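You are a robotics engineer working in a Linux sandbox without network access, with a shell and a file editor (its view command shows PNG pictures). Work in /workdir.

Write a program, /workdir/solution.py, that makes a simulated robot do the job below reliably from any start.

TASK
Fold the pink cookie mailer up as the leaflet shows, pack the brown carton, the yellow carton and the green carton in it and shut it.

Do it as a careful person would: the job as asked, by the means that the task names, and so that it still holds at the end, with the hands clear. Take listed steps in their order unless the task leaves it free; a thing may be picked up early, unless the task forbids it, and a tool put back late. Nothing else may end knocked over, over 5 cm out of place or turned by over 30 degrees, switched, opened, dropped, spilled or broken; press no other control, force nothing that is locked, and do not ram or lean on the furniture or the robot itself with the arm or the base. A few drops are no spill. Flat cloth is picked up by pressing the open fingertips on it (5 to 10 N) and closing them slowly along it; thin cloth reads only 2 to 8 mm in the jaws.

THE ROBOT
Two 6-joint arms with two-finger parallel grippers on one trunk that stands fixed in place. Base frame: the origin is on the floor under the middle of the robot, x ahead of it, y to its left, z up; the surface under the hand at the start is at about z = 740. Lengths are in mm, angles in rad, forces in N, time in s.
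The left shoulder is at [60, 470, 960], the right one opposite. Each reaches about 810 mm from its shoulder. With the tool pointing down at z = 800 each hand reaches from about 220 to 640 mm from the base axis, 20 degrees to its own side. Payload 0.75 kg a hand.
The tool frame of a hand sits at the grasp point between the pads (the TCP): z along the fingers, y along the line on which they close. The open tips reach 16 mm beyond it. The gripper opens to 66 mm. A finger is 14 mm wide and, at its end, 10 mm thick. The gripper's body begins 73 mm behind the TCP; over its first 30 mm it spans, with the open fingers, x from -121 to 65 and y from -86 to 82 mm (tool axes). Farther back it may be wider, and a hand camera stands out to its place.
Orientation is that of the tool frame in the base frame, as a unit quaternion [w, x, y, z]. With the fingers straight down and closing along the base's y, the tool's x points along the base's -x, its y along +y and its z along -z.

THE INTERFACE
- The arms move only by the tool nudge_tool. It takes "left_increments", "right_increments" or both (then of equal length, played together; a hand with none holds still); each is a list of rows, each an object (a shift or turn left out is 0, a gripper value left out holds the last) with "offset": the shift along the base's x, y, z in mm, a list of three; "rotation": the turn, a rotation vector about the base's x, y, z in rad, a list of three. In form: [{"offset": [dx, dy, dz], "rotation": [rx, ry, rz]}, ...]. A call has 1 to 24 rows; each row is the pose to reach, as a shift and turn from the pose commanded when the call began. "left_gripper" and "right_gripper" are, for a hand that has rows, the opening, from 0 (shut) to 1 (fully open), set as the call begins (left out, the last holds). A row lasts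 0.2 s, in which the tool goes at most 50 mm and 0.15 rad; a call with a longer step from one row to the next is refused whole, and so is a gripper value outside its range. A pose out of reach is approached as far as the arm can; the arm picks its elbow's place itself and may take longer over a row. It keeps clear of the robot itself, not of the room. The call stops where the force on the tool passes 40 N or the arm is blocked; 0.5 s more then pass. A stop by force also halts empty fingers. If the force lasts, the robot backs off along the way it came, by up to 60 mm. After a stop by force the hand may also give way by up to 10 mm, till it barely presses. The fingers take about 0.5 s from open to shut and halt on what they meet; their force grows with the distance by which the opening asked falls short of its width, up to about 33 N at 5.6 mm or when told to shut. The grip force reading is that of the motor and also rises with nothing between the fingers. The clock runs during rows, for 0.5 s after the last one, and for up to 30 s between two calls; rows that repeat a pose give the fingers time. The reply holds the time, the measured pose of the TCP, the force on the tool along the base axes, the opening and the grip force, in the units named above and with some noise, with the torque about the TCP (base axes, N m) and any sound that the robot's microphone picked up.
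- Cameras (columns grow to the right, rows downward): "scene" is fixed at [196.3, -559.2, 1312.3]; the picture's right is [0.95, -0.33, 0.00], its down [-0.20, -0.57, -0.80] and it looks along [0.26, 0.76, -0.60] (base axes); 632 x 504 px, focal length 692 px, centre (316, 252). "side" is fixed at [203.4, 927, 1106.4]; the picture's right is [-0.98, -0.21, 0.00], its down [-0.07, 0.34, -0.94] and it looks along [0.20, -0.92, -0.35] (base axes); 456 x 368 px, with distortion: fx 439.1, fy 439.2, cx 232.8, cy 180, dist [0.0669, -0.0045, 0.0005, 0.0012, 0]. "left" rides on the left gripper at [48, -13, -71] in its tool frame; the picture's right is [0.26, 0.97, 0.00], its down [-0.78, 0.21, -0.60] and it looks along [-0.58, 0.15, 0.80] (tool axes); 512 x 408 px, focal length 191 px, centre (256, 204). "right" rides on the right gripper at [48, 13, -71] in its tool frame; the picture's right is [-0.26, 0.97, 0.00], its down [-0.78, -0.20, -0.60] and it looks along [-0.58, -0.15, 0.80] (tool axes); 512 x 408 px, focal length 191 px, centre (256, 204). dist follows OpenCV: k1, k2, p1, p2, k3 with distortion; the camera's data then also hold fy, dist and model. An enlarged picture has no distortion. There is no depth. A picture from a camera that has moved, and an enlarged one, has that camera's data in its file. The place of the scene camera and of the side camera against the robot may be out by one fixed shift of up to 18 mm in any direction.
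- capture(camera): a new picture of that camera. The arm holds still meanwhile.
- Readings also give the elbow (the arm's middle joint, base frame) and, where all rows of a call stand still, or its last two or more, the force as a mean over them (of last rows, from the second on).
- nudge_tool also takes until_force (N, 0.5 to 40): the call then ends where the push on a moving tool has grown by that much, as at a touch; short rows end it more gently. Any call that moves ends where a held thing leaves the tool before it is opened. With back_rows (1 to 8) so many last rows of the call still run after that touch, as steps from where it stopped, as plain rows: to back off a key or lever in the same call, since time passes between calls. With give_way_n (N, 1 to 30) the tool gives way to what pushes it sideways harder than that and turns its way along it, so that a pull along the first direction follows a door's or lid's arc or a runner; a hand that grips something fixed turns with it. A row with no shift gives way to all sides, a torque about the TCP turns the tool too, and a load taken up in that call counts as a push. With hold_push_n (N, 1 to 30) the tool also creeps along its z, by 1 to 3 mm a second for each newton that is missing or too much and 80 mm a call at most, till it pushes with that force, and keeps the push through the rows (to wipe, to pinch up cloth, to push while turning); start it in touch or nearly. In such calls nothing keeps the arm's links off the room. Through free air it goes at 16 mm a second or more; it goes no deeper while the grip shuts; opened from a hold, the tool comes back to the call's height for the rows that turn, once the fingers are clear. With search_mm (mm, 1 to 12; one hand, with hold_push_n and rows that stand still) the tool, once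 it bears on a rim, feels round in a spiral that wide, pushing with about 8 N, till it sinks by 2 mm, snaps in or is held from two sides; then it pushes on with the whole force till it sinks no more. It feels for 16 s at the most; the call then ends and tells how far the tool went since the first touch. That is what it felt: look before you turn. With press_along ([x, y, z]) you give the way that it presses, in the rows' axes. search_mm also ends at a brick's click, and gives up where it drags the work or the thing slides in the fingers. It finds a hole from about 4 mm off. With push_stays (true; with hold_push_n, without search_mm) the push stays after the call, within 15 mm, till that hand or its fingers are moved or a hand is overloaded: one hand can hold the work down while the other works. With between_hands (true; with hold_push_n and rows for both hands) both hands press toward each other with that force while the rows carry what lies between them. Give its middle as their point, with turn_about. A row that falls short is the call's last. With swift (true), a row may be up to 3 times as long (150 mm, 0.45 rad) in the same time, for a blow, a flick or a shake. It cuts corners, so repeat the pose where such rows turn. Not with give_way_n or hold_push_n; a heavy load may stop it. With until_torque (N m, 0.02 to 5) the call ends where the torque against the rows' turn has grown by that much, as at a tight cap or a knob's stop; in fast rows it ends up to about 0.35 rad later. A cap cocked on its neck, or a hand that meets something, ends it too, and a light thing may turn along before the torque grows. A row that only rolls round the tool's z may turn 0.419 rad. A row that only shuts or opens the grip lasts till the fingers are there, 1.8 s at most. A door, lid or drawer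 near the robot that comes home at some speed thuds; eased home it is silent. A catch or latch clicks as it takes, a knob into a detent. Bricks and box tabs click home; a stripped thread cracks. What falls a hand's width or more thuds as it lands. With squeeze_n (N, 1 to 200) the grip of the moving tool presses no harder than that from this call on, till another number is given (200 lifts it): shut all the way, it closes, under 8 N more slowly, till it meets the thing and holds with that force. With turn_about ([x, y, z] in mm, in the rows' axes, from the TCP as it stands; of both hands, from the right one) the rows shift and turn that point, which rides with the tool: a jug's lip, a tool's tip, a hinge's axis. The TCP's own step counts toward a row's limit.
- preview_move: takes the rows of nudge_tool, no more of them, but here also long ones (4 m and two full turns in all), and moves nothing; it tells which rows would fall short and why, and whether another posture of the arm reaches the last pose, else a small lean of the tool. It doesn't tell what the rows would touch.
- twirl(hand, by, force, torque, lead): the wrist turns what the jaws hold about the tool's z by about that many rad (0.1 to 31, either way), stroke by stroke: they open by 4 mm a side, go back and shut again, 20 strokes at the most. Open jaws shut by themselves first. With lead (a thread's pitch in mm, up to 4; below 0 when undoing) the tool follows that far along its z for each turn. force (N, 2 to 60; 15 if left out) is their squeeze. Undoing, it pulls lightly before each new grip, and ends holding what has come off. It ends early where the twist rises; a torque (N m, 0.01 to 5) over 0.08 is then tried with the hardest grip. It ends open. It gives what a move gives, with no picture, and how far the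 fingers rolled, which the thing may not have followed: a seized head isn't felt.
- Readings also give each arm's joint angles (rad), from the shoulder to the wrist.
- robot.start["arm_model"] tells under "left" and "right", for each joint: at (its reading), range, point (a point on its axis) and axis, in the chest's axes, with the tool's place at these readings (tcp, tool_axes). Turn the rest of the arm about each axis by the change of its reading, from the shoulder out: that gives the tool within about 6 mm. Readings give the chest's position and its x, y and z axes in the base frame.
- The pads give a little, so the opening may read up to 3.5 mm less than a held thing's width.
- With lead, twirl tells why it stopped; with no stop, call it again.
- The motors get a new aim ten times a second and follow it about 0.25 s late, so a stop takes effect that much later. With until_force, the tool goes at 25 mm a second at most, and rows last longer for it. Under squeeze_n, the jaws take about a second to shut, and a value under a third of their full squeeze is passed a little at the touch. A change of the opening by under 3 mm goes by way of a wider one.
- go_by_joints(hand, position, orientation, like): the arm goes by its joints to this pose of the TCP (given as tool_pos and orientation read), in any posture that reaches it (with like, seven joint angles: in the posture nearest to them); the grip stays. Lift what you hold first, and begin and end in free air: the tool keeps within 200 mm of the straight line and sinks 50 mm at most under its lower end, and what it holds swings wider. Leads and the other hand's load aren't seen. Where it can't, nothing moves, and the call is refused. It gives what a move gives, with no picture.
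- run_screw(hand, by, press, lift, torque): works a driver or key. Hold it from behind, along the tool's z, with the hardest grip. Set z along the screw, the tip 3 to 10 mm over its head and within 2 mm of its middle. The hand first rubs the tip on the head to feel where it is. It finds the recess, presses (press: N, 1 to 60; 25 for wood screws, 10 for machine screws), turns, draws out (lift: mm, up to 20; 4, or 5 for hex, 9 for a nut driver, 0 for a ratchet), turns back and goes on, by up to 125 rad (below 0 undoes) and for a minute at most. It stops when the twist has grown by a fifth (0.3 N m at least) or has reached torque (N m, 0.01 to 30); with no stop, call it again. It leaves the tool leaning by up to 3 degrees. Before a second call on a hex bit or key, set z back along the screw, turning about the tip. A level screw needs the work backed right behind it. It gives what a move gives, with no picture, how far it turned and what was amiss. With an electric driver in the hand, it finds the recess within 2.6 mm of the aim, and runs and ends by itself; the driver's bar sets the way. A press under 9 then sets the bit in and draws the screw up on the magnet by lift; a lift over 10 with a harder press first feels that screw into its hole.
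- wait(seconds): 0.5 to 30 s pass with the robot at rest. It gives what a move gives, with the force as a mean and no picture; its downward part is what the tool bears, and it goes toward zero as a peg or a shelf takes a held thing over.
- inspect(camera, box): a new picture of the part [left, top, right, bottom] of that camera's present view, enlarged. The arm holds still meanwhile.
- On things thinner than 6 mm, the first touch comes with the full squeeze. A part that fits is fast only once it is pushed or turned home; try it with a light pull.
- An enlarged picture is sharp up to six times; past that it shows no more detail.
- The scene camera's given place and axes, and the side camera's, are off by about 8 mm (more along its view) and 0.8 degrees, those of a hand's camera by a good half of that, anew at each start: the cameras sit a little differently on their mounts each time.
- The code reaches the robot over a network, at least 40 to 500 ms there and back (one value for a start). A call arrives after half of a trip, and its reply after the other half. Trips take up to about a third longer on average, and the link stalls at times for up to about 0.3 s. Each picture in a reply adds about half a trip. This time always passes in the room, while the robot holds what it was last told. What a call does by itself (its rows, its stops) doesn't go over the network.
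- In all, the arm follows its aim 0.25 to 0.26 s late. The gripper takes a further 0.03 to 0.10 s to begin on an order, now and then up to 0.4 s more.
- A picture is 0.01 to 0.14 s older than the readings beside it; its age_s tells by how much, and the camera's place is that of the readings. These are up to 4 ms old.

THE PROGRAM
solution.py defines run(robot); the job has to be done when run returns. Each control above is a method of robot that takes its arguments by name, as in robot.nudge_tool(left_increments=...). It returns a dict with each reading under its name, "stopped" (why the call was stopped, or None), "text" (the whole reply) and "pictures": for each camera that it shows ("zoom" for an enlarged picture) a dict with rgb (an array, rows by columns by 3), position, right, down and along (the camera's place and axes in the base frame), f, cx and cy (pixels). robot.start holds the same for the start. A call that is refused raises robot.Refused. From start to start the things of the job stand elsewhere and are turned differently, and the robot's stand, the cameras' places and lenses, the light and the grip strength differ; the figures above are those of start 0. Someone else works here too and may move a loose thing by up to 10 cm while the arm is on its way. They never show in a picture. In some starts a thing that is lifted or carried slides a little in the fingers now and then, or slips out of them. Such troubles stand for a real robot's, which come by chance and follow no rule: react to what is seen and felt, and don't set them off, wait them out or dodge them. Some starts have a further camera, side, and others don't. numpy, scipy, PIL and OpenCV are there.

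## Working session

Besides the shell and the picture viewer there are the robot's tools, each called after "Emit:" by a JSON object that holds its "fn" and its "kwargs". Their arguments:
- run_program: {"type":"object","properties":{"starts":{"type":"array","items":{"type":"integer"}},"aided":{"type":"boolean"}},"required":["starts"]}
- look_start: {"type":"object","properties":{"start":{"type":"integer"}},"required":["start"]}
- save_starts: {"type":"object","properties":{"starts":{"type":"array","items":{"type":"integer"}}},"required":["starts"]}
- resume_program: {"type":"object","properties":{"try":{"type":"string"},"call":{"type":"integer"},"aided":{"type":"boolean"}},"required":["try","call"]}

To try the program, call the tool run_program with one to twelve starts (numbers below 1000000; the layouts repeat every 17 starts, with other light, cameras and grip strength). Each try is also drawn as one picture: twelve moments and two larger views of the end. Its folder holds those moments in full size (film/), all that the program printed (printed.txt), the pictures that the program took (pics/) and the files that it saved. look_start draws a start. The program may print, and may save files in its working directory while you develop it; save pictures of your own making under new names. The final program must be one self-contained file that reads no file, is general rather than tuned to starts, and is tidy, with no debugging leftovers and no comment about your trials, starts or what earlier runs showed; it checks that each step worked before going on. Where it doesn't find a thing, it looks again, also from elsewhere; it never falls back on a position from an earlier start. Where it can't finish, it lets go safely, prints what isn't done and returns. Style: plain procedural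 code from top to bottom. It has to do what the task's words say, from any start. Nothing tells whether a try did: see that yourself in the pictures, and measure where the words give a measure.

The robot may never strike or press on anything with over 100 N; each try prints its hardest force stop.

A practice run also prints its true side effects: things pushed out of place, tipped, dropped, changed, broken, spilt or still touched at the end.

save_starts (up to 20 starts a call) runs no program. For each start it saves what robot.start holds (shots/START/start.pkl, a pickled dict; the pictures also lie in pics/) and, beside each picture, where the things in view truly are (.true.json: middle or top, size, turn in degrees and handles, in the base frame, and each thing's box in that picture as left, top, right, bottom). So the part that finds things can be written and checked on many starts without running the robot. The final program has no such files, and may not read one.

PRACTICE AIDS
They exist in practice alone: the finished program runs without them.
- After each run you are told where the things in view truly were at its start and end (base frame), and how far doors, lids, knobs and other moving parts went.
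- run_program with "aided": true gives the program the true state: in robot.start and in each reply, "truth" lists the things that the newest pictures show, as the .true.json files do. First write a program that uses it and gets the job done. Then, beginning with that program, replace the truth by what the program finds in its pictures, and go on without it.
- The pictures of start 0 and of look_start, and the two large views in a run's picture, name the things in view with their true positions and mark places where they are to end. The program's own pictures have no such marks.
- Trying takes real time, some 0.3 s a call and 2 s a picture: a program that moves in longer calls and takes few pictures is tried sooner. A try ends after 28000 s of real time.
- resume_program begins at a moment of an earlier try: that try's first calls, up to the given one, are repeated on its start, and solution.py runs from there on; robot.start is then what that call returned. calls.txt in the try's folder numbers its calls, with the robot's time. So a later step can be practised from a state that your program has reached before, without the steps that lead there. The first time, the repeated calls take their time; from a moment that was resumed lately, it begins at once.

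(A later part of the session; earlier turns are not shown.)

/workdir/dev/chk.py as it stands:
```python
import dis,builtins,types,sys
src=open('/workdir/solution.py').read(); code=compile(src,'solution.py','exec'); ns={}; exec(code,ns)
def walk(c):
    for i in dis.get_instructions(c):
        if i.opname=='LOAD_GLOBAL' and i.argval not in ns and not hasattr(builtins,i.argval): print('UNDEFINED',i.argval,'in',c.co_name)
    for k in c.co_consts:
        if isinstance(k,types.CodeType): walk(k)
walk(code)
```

```bash
cd /workdir; ls; ls dev; wc -l dev/*.py; cat dev/lib3.py
```

```text
__pycache__
dev
pics
runs
shots
solution.py
start0
v
an.py
an10.py
an11.py
an12.py
an13.py
an14.py
an2.py
an3.py
an4.py
an5.py
an6.py
an7.py
an8.py
an9.py
cal.pkl
cal2.py
chk.py
coll.py
e.py
ex.py
fit0.py
geo.py
lib0.py
lib1.py
lib2.py
lib3.py
mk.sh
mock.py
model.py
outl.py
sh.sh
sheet.py
top.py
top2.py
util.py
vis1.py
   18 dev/an.py
   12 dev/an10.py
    7 dev/an11.py
    9 dev/an12.py
   11 dev/an13.py
   12 dev/an14.py
   14 dev/an2.py
   27 dev/an3.py
   13 dev/an4.py
   32 dev/an5.py
   23 dev/an6.py
   24 dev/an7.py
   14 dev/an8.py
   19 dev/an9.py
   70 dev/cal2.py
    8 dev/chk.py
   66 dev/coll.py
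   17 dev/e.py
   51 dev/ex.py
   37 dev/fit0.py
   15 dev/geo.py
   80 dev/lib0.py
  147 dev/lib1.py
  173 dev/lib2.py
  187 dev/lib3.py
   21 dev/mock.py
   48 dev/model.py
   17 dev/outl.py
   14 dev/sheet.py
   13 dev/top.py
   19 dev/top2.py
   21 dev/util.py
   64 dev/vis1.py
 1303 total
import math, pickle, time
import cv2
import numpy as np
from scipy.optimize import least_squares
from scipy.spatial.transform import Rotation as Rot
np.set_printoptions(precision=1, suppress=True, linewidth=200)
DOWN=np.diag([-1.,1.,-1.]); H2=('left','right'); SIDE={'left':1,'right':-1}; OTHER={'left':'right','right':'left'}
def V(*a): return np.array(a,float)
def rv(v):
    x,y,z=v; a=math.sqrt(x*x+y*y+z*z)+1e-12; K=np.array([[0,-z,y],[z,0,-x],[-y,x,0]])/a
    return np.eye(3)+math.sin(a)*K+(1-math.cos(a))*K@K
def rx(d): return rv([math.radians(d),0,0])
def ry(d): return rv([0,math.radians(d),0])
def rz(d): return rv([0,0,math.radians(d)])
def q2R(q): return Rot.from_quat([q[1],q[2],q[3],q[0]]).as_matrix()
def lg(R): return Rot.from_matrix(R).as_rotvec()
def norm(v): return float(np.linalg.norm(v))
def sin(d): return math.sin(math.radians(d))
def cos(d): return math.cos(math.radians(d))
class G: pass
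g=G()
JI=[0,1,3,4,5,6]
FR=V(3.2,8.3,7.3,3.5,4.3,3)*1e-3; SAG=V(0,3.1,2.6,14,9,0)*1e-3
def fk(h,q,jac=False):
    at,axes,points,tcp,T=g.arm[h]
    R=np.eye(3); t=V(0,0,960); ax=[];pt=[]
    for a,w,o in zip(q-at,axes,points):
        ax.append(R@w); pt.append(R@o+t); Q=rv(w*a); t=t+R@(o-Q@o); R=R@Q
    p=R@tcp+t
    if jac=='weight':
        R=R@T; c=np.array([(pt[1]+pt[2])/2,(pt[2]+pt[3])/2,(pt[3]+pt[4])/2,pt[5],p+R@V(-12,0,-115)]); m=V(.8,.35,.4,.12,.55)*9.81e-3
        return np.array([0]+[(ax[j][0]*(c[j-1:,1]-pt[j][1])-ax[j][1]*(c[j-1:,0]-pt[j][0]))@m[j-1:] for j in range(1,6)])
    if jac: return p,R@T,np.vstack([np.cross(ax,p-np.array(pt)).T,np.array(ax).T])
    return p,R@T
def ik(h,p,R,q):
    q=np.array(q,float)
    for _ in range(40):
        a,T,J=fk(h,q,True); e=np.r_[p-a,200*lg(R@T.T)]; J[3:]*=200
        if norm(e)<.02: break
        d=np.linalg.solve(J.T@J+np.eye(6)*10,J.T@e); q+=d*min(1,.4/np.abs(d).max())
    return q
def tfk(h,q,k=None):
    k=g.k[h] if k is None else k; p,R=fk(h,q+k[:6]); return p+k[12:15],R
def tik(h,p,R,q): k=g.k[h]; return ik(h,p-k[12:15],R,q+k[:6])-k[:6]
def read(h): return np.array(g.r[h+'_tool_pos'],float),q2R(g.r[h+'_orientation'])
def jq(h): return np.array(g.r[h+'_joint angles'])[JI]
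def meas(h): return tfk(h,jq(h))
def force(h): return np.array(g.r[h+'_contact_force'])
def cam_axes(c): return np.array([c['right'],c['down'],c['along']])
def init(robot):
    g.robot=robot; g.T={}; g.n=0
    upd(robot.start); g.arm={}; g.range={}; g.mount={}
    g.cams={k:{a:b for a,b in v.items() if a!='rgb'}|{'shape':v['rgb'].shape} for k,v in robot.start['pictures'].items()}
    for h in H2:
        m=robot.start['arm_model'][h]; ax=np.array(m['axis'])[JI]; U,_,W=np.linalg.svd(np.array(m['tool_axes']).T)
        g.arm[h]=(np.array(m['at'])[JI],ax/np.linalg.norm(ax,axis=1)[:,None],np.array(m['point'])[JI],np.array(m['tcp']),U@W)
        g.range[h]=np.array(m['range'])[JI]; p,R=read(h); c=g.cams[h]; g.mount[h]=(R.T@(c['position']-p),cam_axes(c)@R)
    g.k={h:np.zeros(15) for h in H2}
    g.cmd={h:read(h) for h in H2}; g.aim=dict(g.cmd); g.q={h:jq(h) for h in H2}
    g.log=[]; g.off={h:V(0,0,1) for h in H2}; g.f={h:NOF for h in H2}; g.bend={h:np.zeros(6) for h in H2}; g.s={h:np.zeros(6) for h in H2}; g.w={h:66. for h in H2}
def save(tag):
    d={k:v for k,v in g.__dict__.items() if k not in('robot','r')}
    pickle.dump(d,open('state_%s.pkl'%tag,'wb')); print('SAVED',tag,'call',g.n,'t',g.r['t'])
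def load(robot,path):
    g.robot=robot; g.off={h:V(0,0,1) for h in H2}; g.f={h:NOF for h in H2}; g.bend={h:np.zeros(6) for h in H2}; g.__dict__.update(pickle.load(open(path,'rb'))); g.log=[]; upd(robot.start)
def call(name,**kw):
    r=getattr(g.robot,name)(**kw); g.n+=1; return upd(r)
def upd(r):
    if 'left_tool_pos' in r: g.r=r
    for x in r.get('truth') or []: g.T[x['name'].replace('pink cookie mailer ','')]=x|{'n':g.n}
    return r
def tip(h,side=0):
    p,R=meas(h); return p+R@V(0,side*g.r[h+'_grip_width']/2,14)
def tob(P): return (P-g.B[0])@g.B[1]
def tow(P): return np.asarray(P,float)@g.B[1].T+g.B[0]
def show(h,tag='',side=0):
    p,R=meas(h); cp,cR=g.aim[h]
    print(g.n,tag,h[0],'tip',tob(tip(h,side)),'err',g.B[1].T@(p-cp),'F',g.B[1].T@force(h),'w',g.r[h+'_grip_width'],g.r[h+'_grasp_force'],(g.r['stopped'] or '')[:90])
def short(k): return ''.join(w[0] for w in k.split()) if k!='lid' else k
def angles(tag=''):
    m=g.T['pink cookie mailer']
    print(g.n,tag,'ANG',' '.join('%s=%.0f%s'%(short(k),v['now'],'' if v['n']>=g.n-1 else '?') for k,v in sorted(g.T.items()) if 'now' in v and abs(v['now'])>.5),m['centre'],m['yaw']+90,m['tilt'])
def frame():
    m=g.T['pink cookie mailer']; d=getattr(g,'dB',(V(0,0,0),0)); g.B=(V(*m['centre'][:2],740)+d[0],rz(m['yaw']+90+d[1]))
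def slack(h,q):
    """how far the command lies ahead of the joints: by weight, and either way by friction"""
    tau=fk(h,q,'weight'); return SAG*tau,FR+V(0,1.6e-3*abs(tau[1]),0,0,0,0)
def sync(h,goal):
    q=solve(h,*goal); p,R=fk(h,q+slack(h,q)[0]); x,y,z,w=Rot.from_matrix(R).as_quat()
    call('go_by_joints',hand=h,position=p.tolist(),orientation=[w,x,y,z],like=np.insert(q,2,0).tolist())
    g.cmd[h]=(p,R); g.aim[h]=goal; g.q[h]=jq(h); g.s[h]=np.clip((q-jq(h))/slack(h,q)[1],-1,1)
GIVE=V(8,3.5,3.5,8,6.5,15)*1e-6
NOF=np.zeros(3)
def full(w): return w if len(w)==3 else (*w,NOF)
def rows(ps,grip=None,free=True,**kw):
    """ps: hand -> list of (true place, axes, force to exert)."""
    n=max(len(v) for v in ps.values()); C={}; speed={}; moved={}
    for h,v in ps.items():
        C[h]=[]; q=g.q[h]; s=g.s[h]; run=np.zeros(6); v=[full(w) for w in v]; bent=q+g.bend[h]
        for p,R,f in v+[v[-1]]*(n-len(v)):
            q=tik(h,p+g.off[h],R,q); J=fk(h,q,True)[2]; g.bend[h]=GIVE*(J.T@np.r_[f,np.cross(R[:,2]*14,f)])
            dq=q+g.bend[h]-bent; bent=bent+dq; s=np.clip(s+dq/.0015,-1,1); a,d=slack(h,q)
            C[h].append(fk(h,bent+a+d*s)); run=np.where(run*dq>=0,run+dq,dq)
        g.q[h]=q; g.s[h]=s; g.aim[h]=v[-1][:2]; g.f[h]=v[-1][2]; speed[h]=np.abs(dq).max(); moved[h]=abs(run)>.002
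    D={h:[] for h in C}
    for i in range(n):
        a={h:(C[h][i-1] if i else g.cmd[h],C[h][i]) for h in C}; m=max(len(line(*a[h],48,.145)) for h in C)
        for h in C: D[h]+=line(*a[h],n=m)
    C=D
    for i in range(0,len(C[h]),24):
        a={}
        for h,v in C.items():
            v=v[i:i+24]; p0,R0=g.cmd[h]
            a[h+'_increments']=[{'offset':(p-p0).tolist(),'rotation':lg(R@R0.T).tolist()} for p,R,_ in v]
            if grip and h in grip: a[h+'_gripper']=grip[h]/66; g.w[h]=grip[h]
            g.cmd[h]=v[-1][:2]
        r=call('nudge_tool',**a,**kw)
        x=extra(r)
        if x: print('   >',x[:300])
        if r['stopped']:
            for h in H2: g.cmd[h]=read(h); g.aim[h]=meas(h); g.q[h]=jq(h); g.s[h]=np.zeros(6); g.bend[h]=np.zeros(6); g.f[h]=NOF
            if 'until_force' not in kw and not getattr(g,'tolerate',0): raise SystemError(r['stopped'])
            return r
    for h in ps:
        fr=(free is True or bool(free and h in free)) and not g.f[h].any()
        g.log.append((g.n,h,fr,g.q[h],jq(h),g.s[h],speed[h],moved[h],g.off[h].copy(),np.r_[force(h),g.r[h+'_wrist_torque']]))
        if fr and speed[h]<.02 and moved[h][:3].any(): g.off[h]=np.clip(g.off[h]+.5*np.clip(g.aim[h][0]-meas(h)[0],-4,4),-12,12)
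    return r
def line(a,b,step=30,turn=.11,n=None):
    a,b=full(a),full(b); w=lg(b[1]@a[1].T); n=n or max(1,math.ceil((norm(b[0]-a[0])+norm(b[2]-a[2])*.7)/step),math.ceil(norm(w)/turn))
    return [(a[0]+(b[0]-a[0])*k/n,rv(w*k/n)@a[1],a[2]+(b[2]-a[2])*k/n) for k in range(1,n+1)]
def path(h,wps,step=30):
    out=[];a=(*g.aim[h],g.f[h])
    for b in wps: out+=line(a,b,step); a=b
    return out
def P(h,t,R,side=0,w=None):
    """TCP pose that puts a fingertip at t (box frame), R in the box frame"""
    R=g.B[1]@R; w=g.w[h] if w is None else w
    return tow(t)-R@V(0,side*w/2,14),R
def go(h,wps,step=30,grip=None,**kw):
    if isinstance(wps,tuple): wps=[wps]
    return rows({h:path(h,wps,step)},None if grip is None else {h:grip},**kw)
def go2(l,r,step=30,grip=None,**kw):
    if isinstance(l,tuple): l=[l]
    if isinstance(r,tuple): r=[r]
    return rows({'left':path('left',l,step),'right':path('right',r,step)},grip,**kw)
def settle(h,tol=1.,n=3):
    for _ in range(n):
        if norm(meas(h)[0]-g.aim[h][0])<tol: break
        g.off[h]=g.off[h]+.7*(g.aim[h][0]-meas(h)[0]); rows({h:[g.aim[h]]},free=False)
def proj(c,P):
    d=np.asarray(P,float)-c['position']; z=d@c['along']
    return np.stack([c['cx']+c['f']*(d@c['right'])/z,c['cy']+c['f']*(d@c['down'])/z],-1)
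def zoom(cam,t,mm=100):
    X=tow(t); c=g.cams[cam]
    if cam in H2: c=hand_cam(cam,jq(cam),c,g.k[cam])
    q=proj(c,X); s=mm*c['f']/((X-c['position'])@c['along']); H,W=c['shape'][:2]
    b=[max(0,q[0]-s),max(0,q[1]-s*.8),min(W,q[0]+s),min(H,q[1]+s*.8)]
    return call('inspect',camera=cam,box=[int(x) for x in b])
def look(tag='',t=(0,0,30),mm=200,cam='scene'):
    zoom(cam,t,mm); angles(tag)
def cap(cam): return call('capture',camera=cam)
def run(robot):
    try: main(robot); pickle.dump((g.arm,g.log),open('log.pkl','wb'))
    except SystemError as e:
        print('ABORT',e); [show(h) for h in H2]; look('abort')
def extra(r): return ' | '.join(l for l in r['text'].split('\n') if l and not l.startswith(('t:','left_','right_','chest','left joints','right joints','stops so')))
def resync(h):
    q=jq(h); g.q[h]=q; g.aim[h]=meas(h); a,f=slack(h,q); g.cmd[h]=fk(h,q+a+f*g.s[h])
def hand_cam(h,q,c,k):
    """the hand camera's true place for joint readings q under the corrections k"""
    p,R=tfk(h,q,k); m,A=g.mount[h]; A=A@rv(k[9:12]).T@R.T
    return dict(c,position=p+R@(m+k[6:9]),right=A[0],down=A[1],along=A[2])
def solve(h,p,R,f=None):
    """joint readings for a true pose, wrist unflipped, inside the ranges; None if there are none"""
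    rg=g.range[h]; d=p-V(60,SIDE[h]*470,0); a=math.atan2(d[1],d[0])
    for q in (g.q[h],tik(h,p,DOWN,g.q[h]*V(1,1,1,0,0,0)+V(0,0,0,0,1.3,g.q[h][0]))):
        q=tik(h,p,R,q)
        if q[4]<0: q=tik(h,p,R,q*V(1,1,1,1,-1,1)+V(0,0,0,math.pi,0,math.pi))
        q=(q+math.pi)%(2*math.pi)-math.pi
        if norm(tfk(h,q)[0]-p)<.2 and (q>rg[:,0]+.08).all() and (q<rg[:,1]-.08).all() and q[2]>.25 and q[4]>0: return q
def jpath(h,goal,q0=None):
    q0=g.q[h] if q0 is None else q0; q=solve(h,*goal)
    if q is None: raise SystemError('out of reach %s %s'%(h,goal[0]))
    n=max(1,math.ceil(np.abs((q-q0)*V(1.6,1.6,1.3,1,1,1)).max()/.12))
    return [tfk(h,q0+(q-q0)*k/n) for k in range(1,n+1)]
def goj(h,goal,grip=None): return rows({h:jpath(h,goal)},None if grip is None else {h:grip})
```

```bash
cd /workdir/dev; cat ex.py; cat e.py; cat model.py; cat mk.sh
```

```text
def C(t,R,corner=V(0,0,14),f=NOF):
    R=g.B[1]@R; return tow(t)-R@corner,R,g.B[1]@f
def low(R):
    """the lowest corner of the shut fingertips"""
    return V(-7*np.sign(R[2,0])*(abs(R[2,0])>.03),-9.7*np.sign(R[2,1])*(abs(R[2,1])>.03),14)
def at(h,c): p,R=meas(h); return tob(p+R@c)
def hold(h,t,R,press=15):
    c=low(R); t=V(*t[:2],3.3)
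    goj(h,C(t+V(0,0,40),R,c),grip=0); go(h,C(t+V(0,0,8),R,c),step=6); go(h,[C(t,R,c),C(t,R,c,V(0,0,-press))],step=3,free=False); show(h,'hold')
def see(tag='',t=(0,0,30),mm=260):
    zoom('scene',t,mm); angles(tag)
def catch(h,e,d,R,c,push=8,w=0,z=1):
    """bring corner c against the edge at e (outward normal d)"""
    Z=V(0,0,1); e=V(*e[:2],z)
    goj(h,C(e+d*10+Z*40,R,c),grip=w); go(h,C(e+d*9+Z*8,R,c),step=6); go(h,C(e+d*7+Z*3,R,c),step=2)
    go(h,[C(e+d*6,R,c,-Z*1.5),C(e,R,c,-Z*1.5),C(e-d*1.5,R,c,-Z*3-d*push)],step=2,free=False); show(h,'push')
    return at(h,c)*V(1,1,0)+Z*z
Z=V(0,0,1)
def lean(az,tilt,roll=0): return rv(V(-sin(az),cos(az),0)*math.radians(tilt))@rz(roll)@DOWN
def yaw_of(R): return math.degrees(math.atan2(R[1,0],R[0,0]))
def mocked(): return getattr(g,'mock',0)
def refind():
    if not mocked(): see(); frame()
def drag(h,spot,x,y,yaw,press=8):
    R=lean(0,0,0); t=V(*spot,3.5); g.what='drag'
    goj(h,C(t+Z*40,R),grip=66); go(h,C(t+Z*8,R),step=6); go(h,[C(t,R),C(t,R,f=-Z*press)],step=3,free=False); show(h,'press')
    (p0,R0),a0=g.B,yaw_of(g.B[1]); p1=V(x,y,p0[2]); W=[]
    for k in np.linspace(0,1,6)[1:]: g.B=(p0+(p1-p0)*k,rz(a0+(yaw-a0)*k)); W.append(C(t,R,f=-Z*press))
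    go(h,W,step=8,free=False); show(h,'dragged'); go(h,[C(t,R),C(t+Z*8,R)],step=4,free=False); go(h,C(t+Z*70,R))
def held(h,W,step=3,press=25,k=.8):
    """h follows W while the other hand holds the blank down and takes the push"""
    o=OTHER[h]; A=path(h,W,step); p,R=g.aim[o]
    return rows({h:A,o:[(p,R,-w[2]*V(k,k,0)-Z*press) for w in A]},free=False)
def ring(H,axis,e,Rf,c,ff,a0,a1):
    W=[]
    for b in np.linspace(a0,a1,max(2,int(abs(a1-a0)/5)+1))[1:]:
        Q=rv(axis*math.radians(b)); W.append(C(H+Q@((e(b) if callable(e) else e)-H),Rf(b),c(b) if callable(c) else c,Q@ff(b)))
    return W
def scoop(h,H,d,L,R,top,push=9,lift=4.5,press=22,tries=3):
    """lift the flat panel's edge at H+d*L by the friction of the pad; returns the angle reached"""
    c=V(low(R)[0],33*np.sign(R[:,1]@d),14); e=(H+d*L)*V(1,1,0)+Z; axis=np.cross(d,Z); H=H*V(1,1,0)+Z*1.2
    for k in range(tries):
        (go if k else goj)(h,C(e+d*9+Z*35,R,c),grip=66); go(h,C(e+d*8+Z*7,R,c),step=7); go(h,C(e+d*7+Z*3,R,c),step=2); settle(h)
        go(h,[C(e+d*7,R,c),C(e+d*7,R,c,-Z*5)],step=2,free=False); a=at(h,c); print('down',a,g.B[1].T@force(h))
        held(h,[C(e,R,c,-Z*5-d*3),C(e-d*1.5,R,c,-Z*4-d*push)],3,press); a=at(h,c); print('push',a,g.B[1].T@force(h))
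        if (a-e)@d<-7: held(h,[C(a+Z*20,R,c)],8,press); continue
        held(h,ring(H,axis,lambda b:e-d*1.5,lambda b:R,c,lambda b:-d*push+Z*min(lift,b*lift/12),0,top),4,press)
        r=at(h,c)-H; ang=math.degrees(math.atan2(r[2],r@d)); print('lifted',ang,math.hypot(r[2],r@d),g.B[1].T@force(h))
        if math.hypot(r[2],r@d)>L-8: return ang,c
        held(h,[C(at(h,c)+Z*10,R,c)],8,press)
    raise SystemError('no scoop')
def ear(h,k,wall,over=120):
    """k=-1 front, +1 back"""
    s=SIDE[h]; R=lean(90*s,25,-90*s); c=V(0,0,14); W=[]; g.what='ear'
    up=V(k*cos(wall),0,sin(wall)); n=V(-k*sin(wall),0,cos(wall)); o=V(k*51.4,s*90,1.3)+up*27
    for b in np.linspace(-35,over,11):
        e=V(0,s,0)*cos(b)+n*sin(b); m=n*cos(b)-V(0,s,0)*sin(b); W.append(C(o+e*32-m*11,R,c))
    p=W[0][0]; go(h,[(g.aim[h][0]*V(1,1,0)+Z*820,g.aim[h][1]),(p*V(1,1,0)+Z*820,W[0][1]),W[0]],grip=0)
    held(h,W,7,22); see('ear in',(0,60,30),150); go(h,(W[-1][0]+g.B[1]@V(-k*4,s*25,50),W[-1][1]),step=10); see('ear out',(0,60,30),150)
def main(robot):
    load(robot,'/workdir/runs/053_start12/state_up.pkl'); g.leaf=650; g.ang={'front':74}
    h='left'; p,R=g.aim[h]; go(h,(p+V(-5,20,60),R)); refind()
    ear(h,-1,80); g.ang['fearL']=74
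    p,R=g.aim[h]; go(h,(p+V(0,100,80),R))
    p,R=g.aim['right']; go('right',[(p,R),(p+Z*10,R)],step=4,free=False); go('right',(p+V(0,-40,110),R))
    Rh=lean(-90,28,180); goj('right',C(V(0,-70,120),Rh)); hold('right',V(0,-70,0),Rh,22); refind()
    R=rx(-3)@lean(180,8,180); goj(h,C(V(-20,190,130),R)); save('ear')
    a,c=scoop(h,V(-25,93.2,0),V(0,1,0),120.1,R,20,push=5,lift=1.5); see('',(0,100,30),150); save('scooped')
import cv2
T_CARD=2.7
def mirror(pts): return pts+[(u,-v) for u,v in pts[::-1]]
def build_panels():
    """name -> (parent, point on the crease, crease axis, outline) in the flat blank's frame"""
    ear=[(54.3,90),(54.3,133.3),(58.2,137.2),(90.9,137.2),(105.3,111.7),(106.8,90)]
    P={'base':(None,None,None,mirror([(-51.4,93.2),(51.4,93.2)])),
       'front':('base',(-51.4,0),(0,1),mirror([(-51.4,90),(-108.8,90),(-108.8,10.5),(-101,7.5),(-98,0)])),
       'back':('base',(51.4,0),(0,-1),mirror([(51.4,90),(109.4,90)])),
       'lid':('back',(109.4,0),(0,-1),mirror([(109.4,82.6),(201.3,82.6),(201.4,84),(208.8,84)])),
       'tuck':('lid',(208.8,0),(0,-1),mirror([(208.8,78.4),(237,78.4),(244.8,77.2),(253.8,71.2),(257.7,65.2),(259.6,56.8)]))}
    for n,s in (('L',1),('R',-1)):
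        f=lambda pts,k=1:[(k*u,s*v) for u,v in pts]
        P['fear'+n]=('front',(0,s*90),(s,0),f(ear,-1))
        P['bear'+n]=('back',(0,s*90),(s,0),f(ear))
        P['wing'+n]=('lid',(0,s*82.2),(s,0),f([(111.6,82.6),(113.7,93.7),(119.7,104.2),(130.2,114.7),(141.6,123.7),(153.3,131.2),(183.9,131.2),(201.3,84),(201.3,82.6)]))
        P['outer'+n]=('base',(0,s*93.2),(s,0),f([(-51.4,93.2),(-52.5,99.7),(-52.5,151.6),(52.5,151.6),(52.5,99.7),(51.4,93.2)]))
        P['top'+n]=('outer'+n,(0,s*151.4),(s,0),f([(-48.3,151.6),(-48,158.3),(48,158.3),(48.3,151.6)]))
        P['inner'+n]=('top'+n,(0,s*158.3),(s,0),f([(-48,158.3),(-45,213.3),(-9,213.3),(-7.5,216.3),(7.5,216.3),(9,213.3),(45,213.3),(48,158.3)]))
    return P
PANELS=build_panels()
def panel_frames(ang):
    F={'base':(np.eye(3),np.zeros(3))}
    for n,(par,pt,ax,_) in PANELS.items():
        if par:
            R0,t0=F[par]; o=V(*pt,T_CARD/2); Q=rv(V(*ax,0)*math.radians(ang.get(n,0)))
            F[n]=(R0@Q,t0+R0@(o-Q@o))
    return F
def rim_points(step=5):
    """points on the cut edges of the flat blank: (panel, point, outward normal)"""
    out=[]; polys={n:np.array(p[3],np.float32) for n,p in PANELS.items()}
    for n,poly in polys.items():
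        for a,b in zip(poly,np.roll(poly,-1,0)):
            L=np.linalg.norm(b-a)
            if L<5: continue
            nr=V(b[1]-a[1],a[0]-b[0])/L
            if cv2.pointPolygonTest(poly,tuple(map(float,(a+b)/2+nr*.3)),False)>0: nr=-nr
            k=max(1,int(L/step))
            for i in range(k):
                p=a+(b-a)*(i+.5)/k
                if all(cv2.pointPolygonTest(o,tuple(map(float,p+nr*1.)),False)<0 for o in polys.values()):
                    slit=any(cv2.pointPolygonTest(o,tuple(map(float,p+nr*5.)),False)>0 for o in polys.values())
                    out.append((n,V(*p,T_CARD),V(*nr,0),slit))
    return out
RIM=rim_points()
def magenta(rgb):
    f=rgb.astype(np.float32); return f[...,0]+f[...,2]-2*f[...,1]
def sample(im,q): return cv2.remap(im,(q[...,0]-.5).astype(np.float32),(q[...,1]-.5).astype(np.float32),cv2.INTER_LINEAR,borderMode=cv2.BORDER_REPLICATE)
#!/bin/bash
cd /workdir/dev; cat "$@" > /workdir/solution.py; python3 chk.py
```

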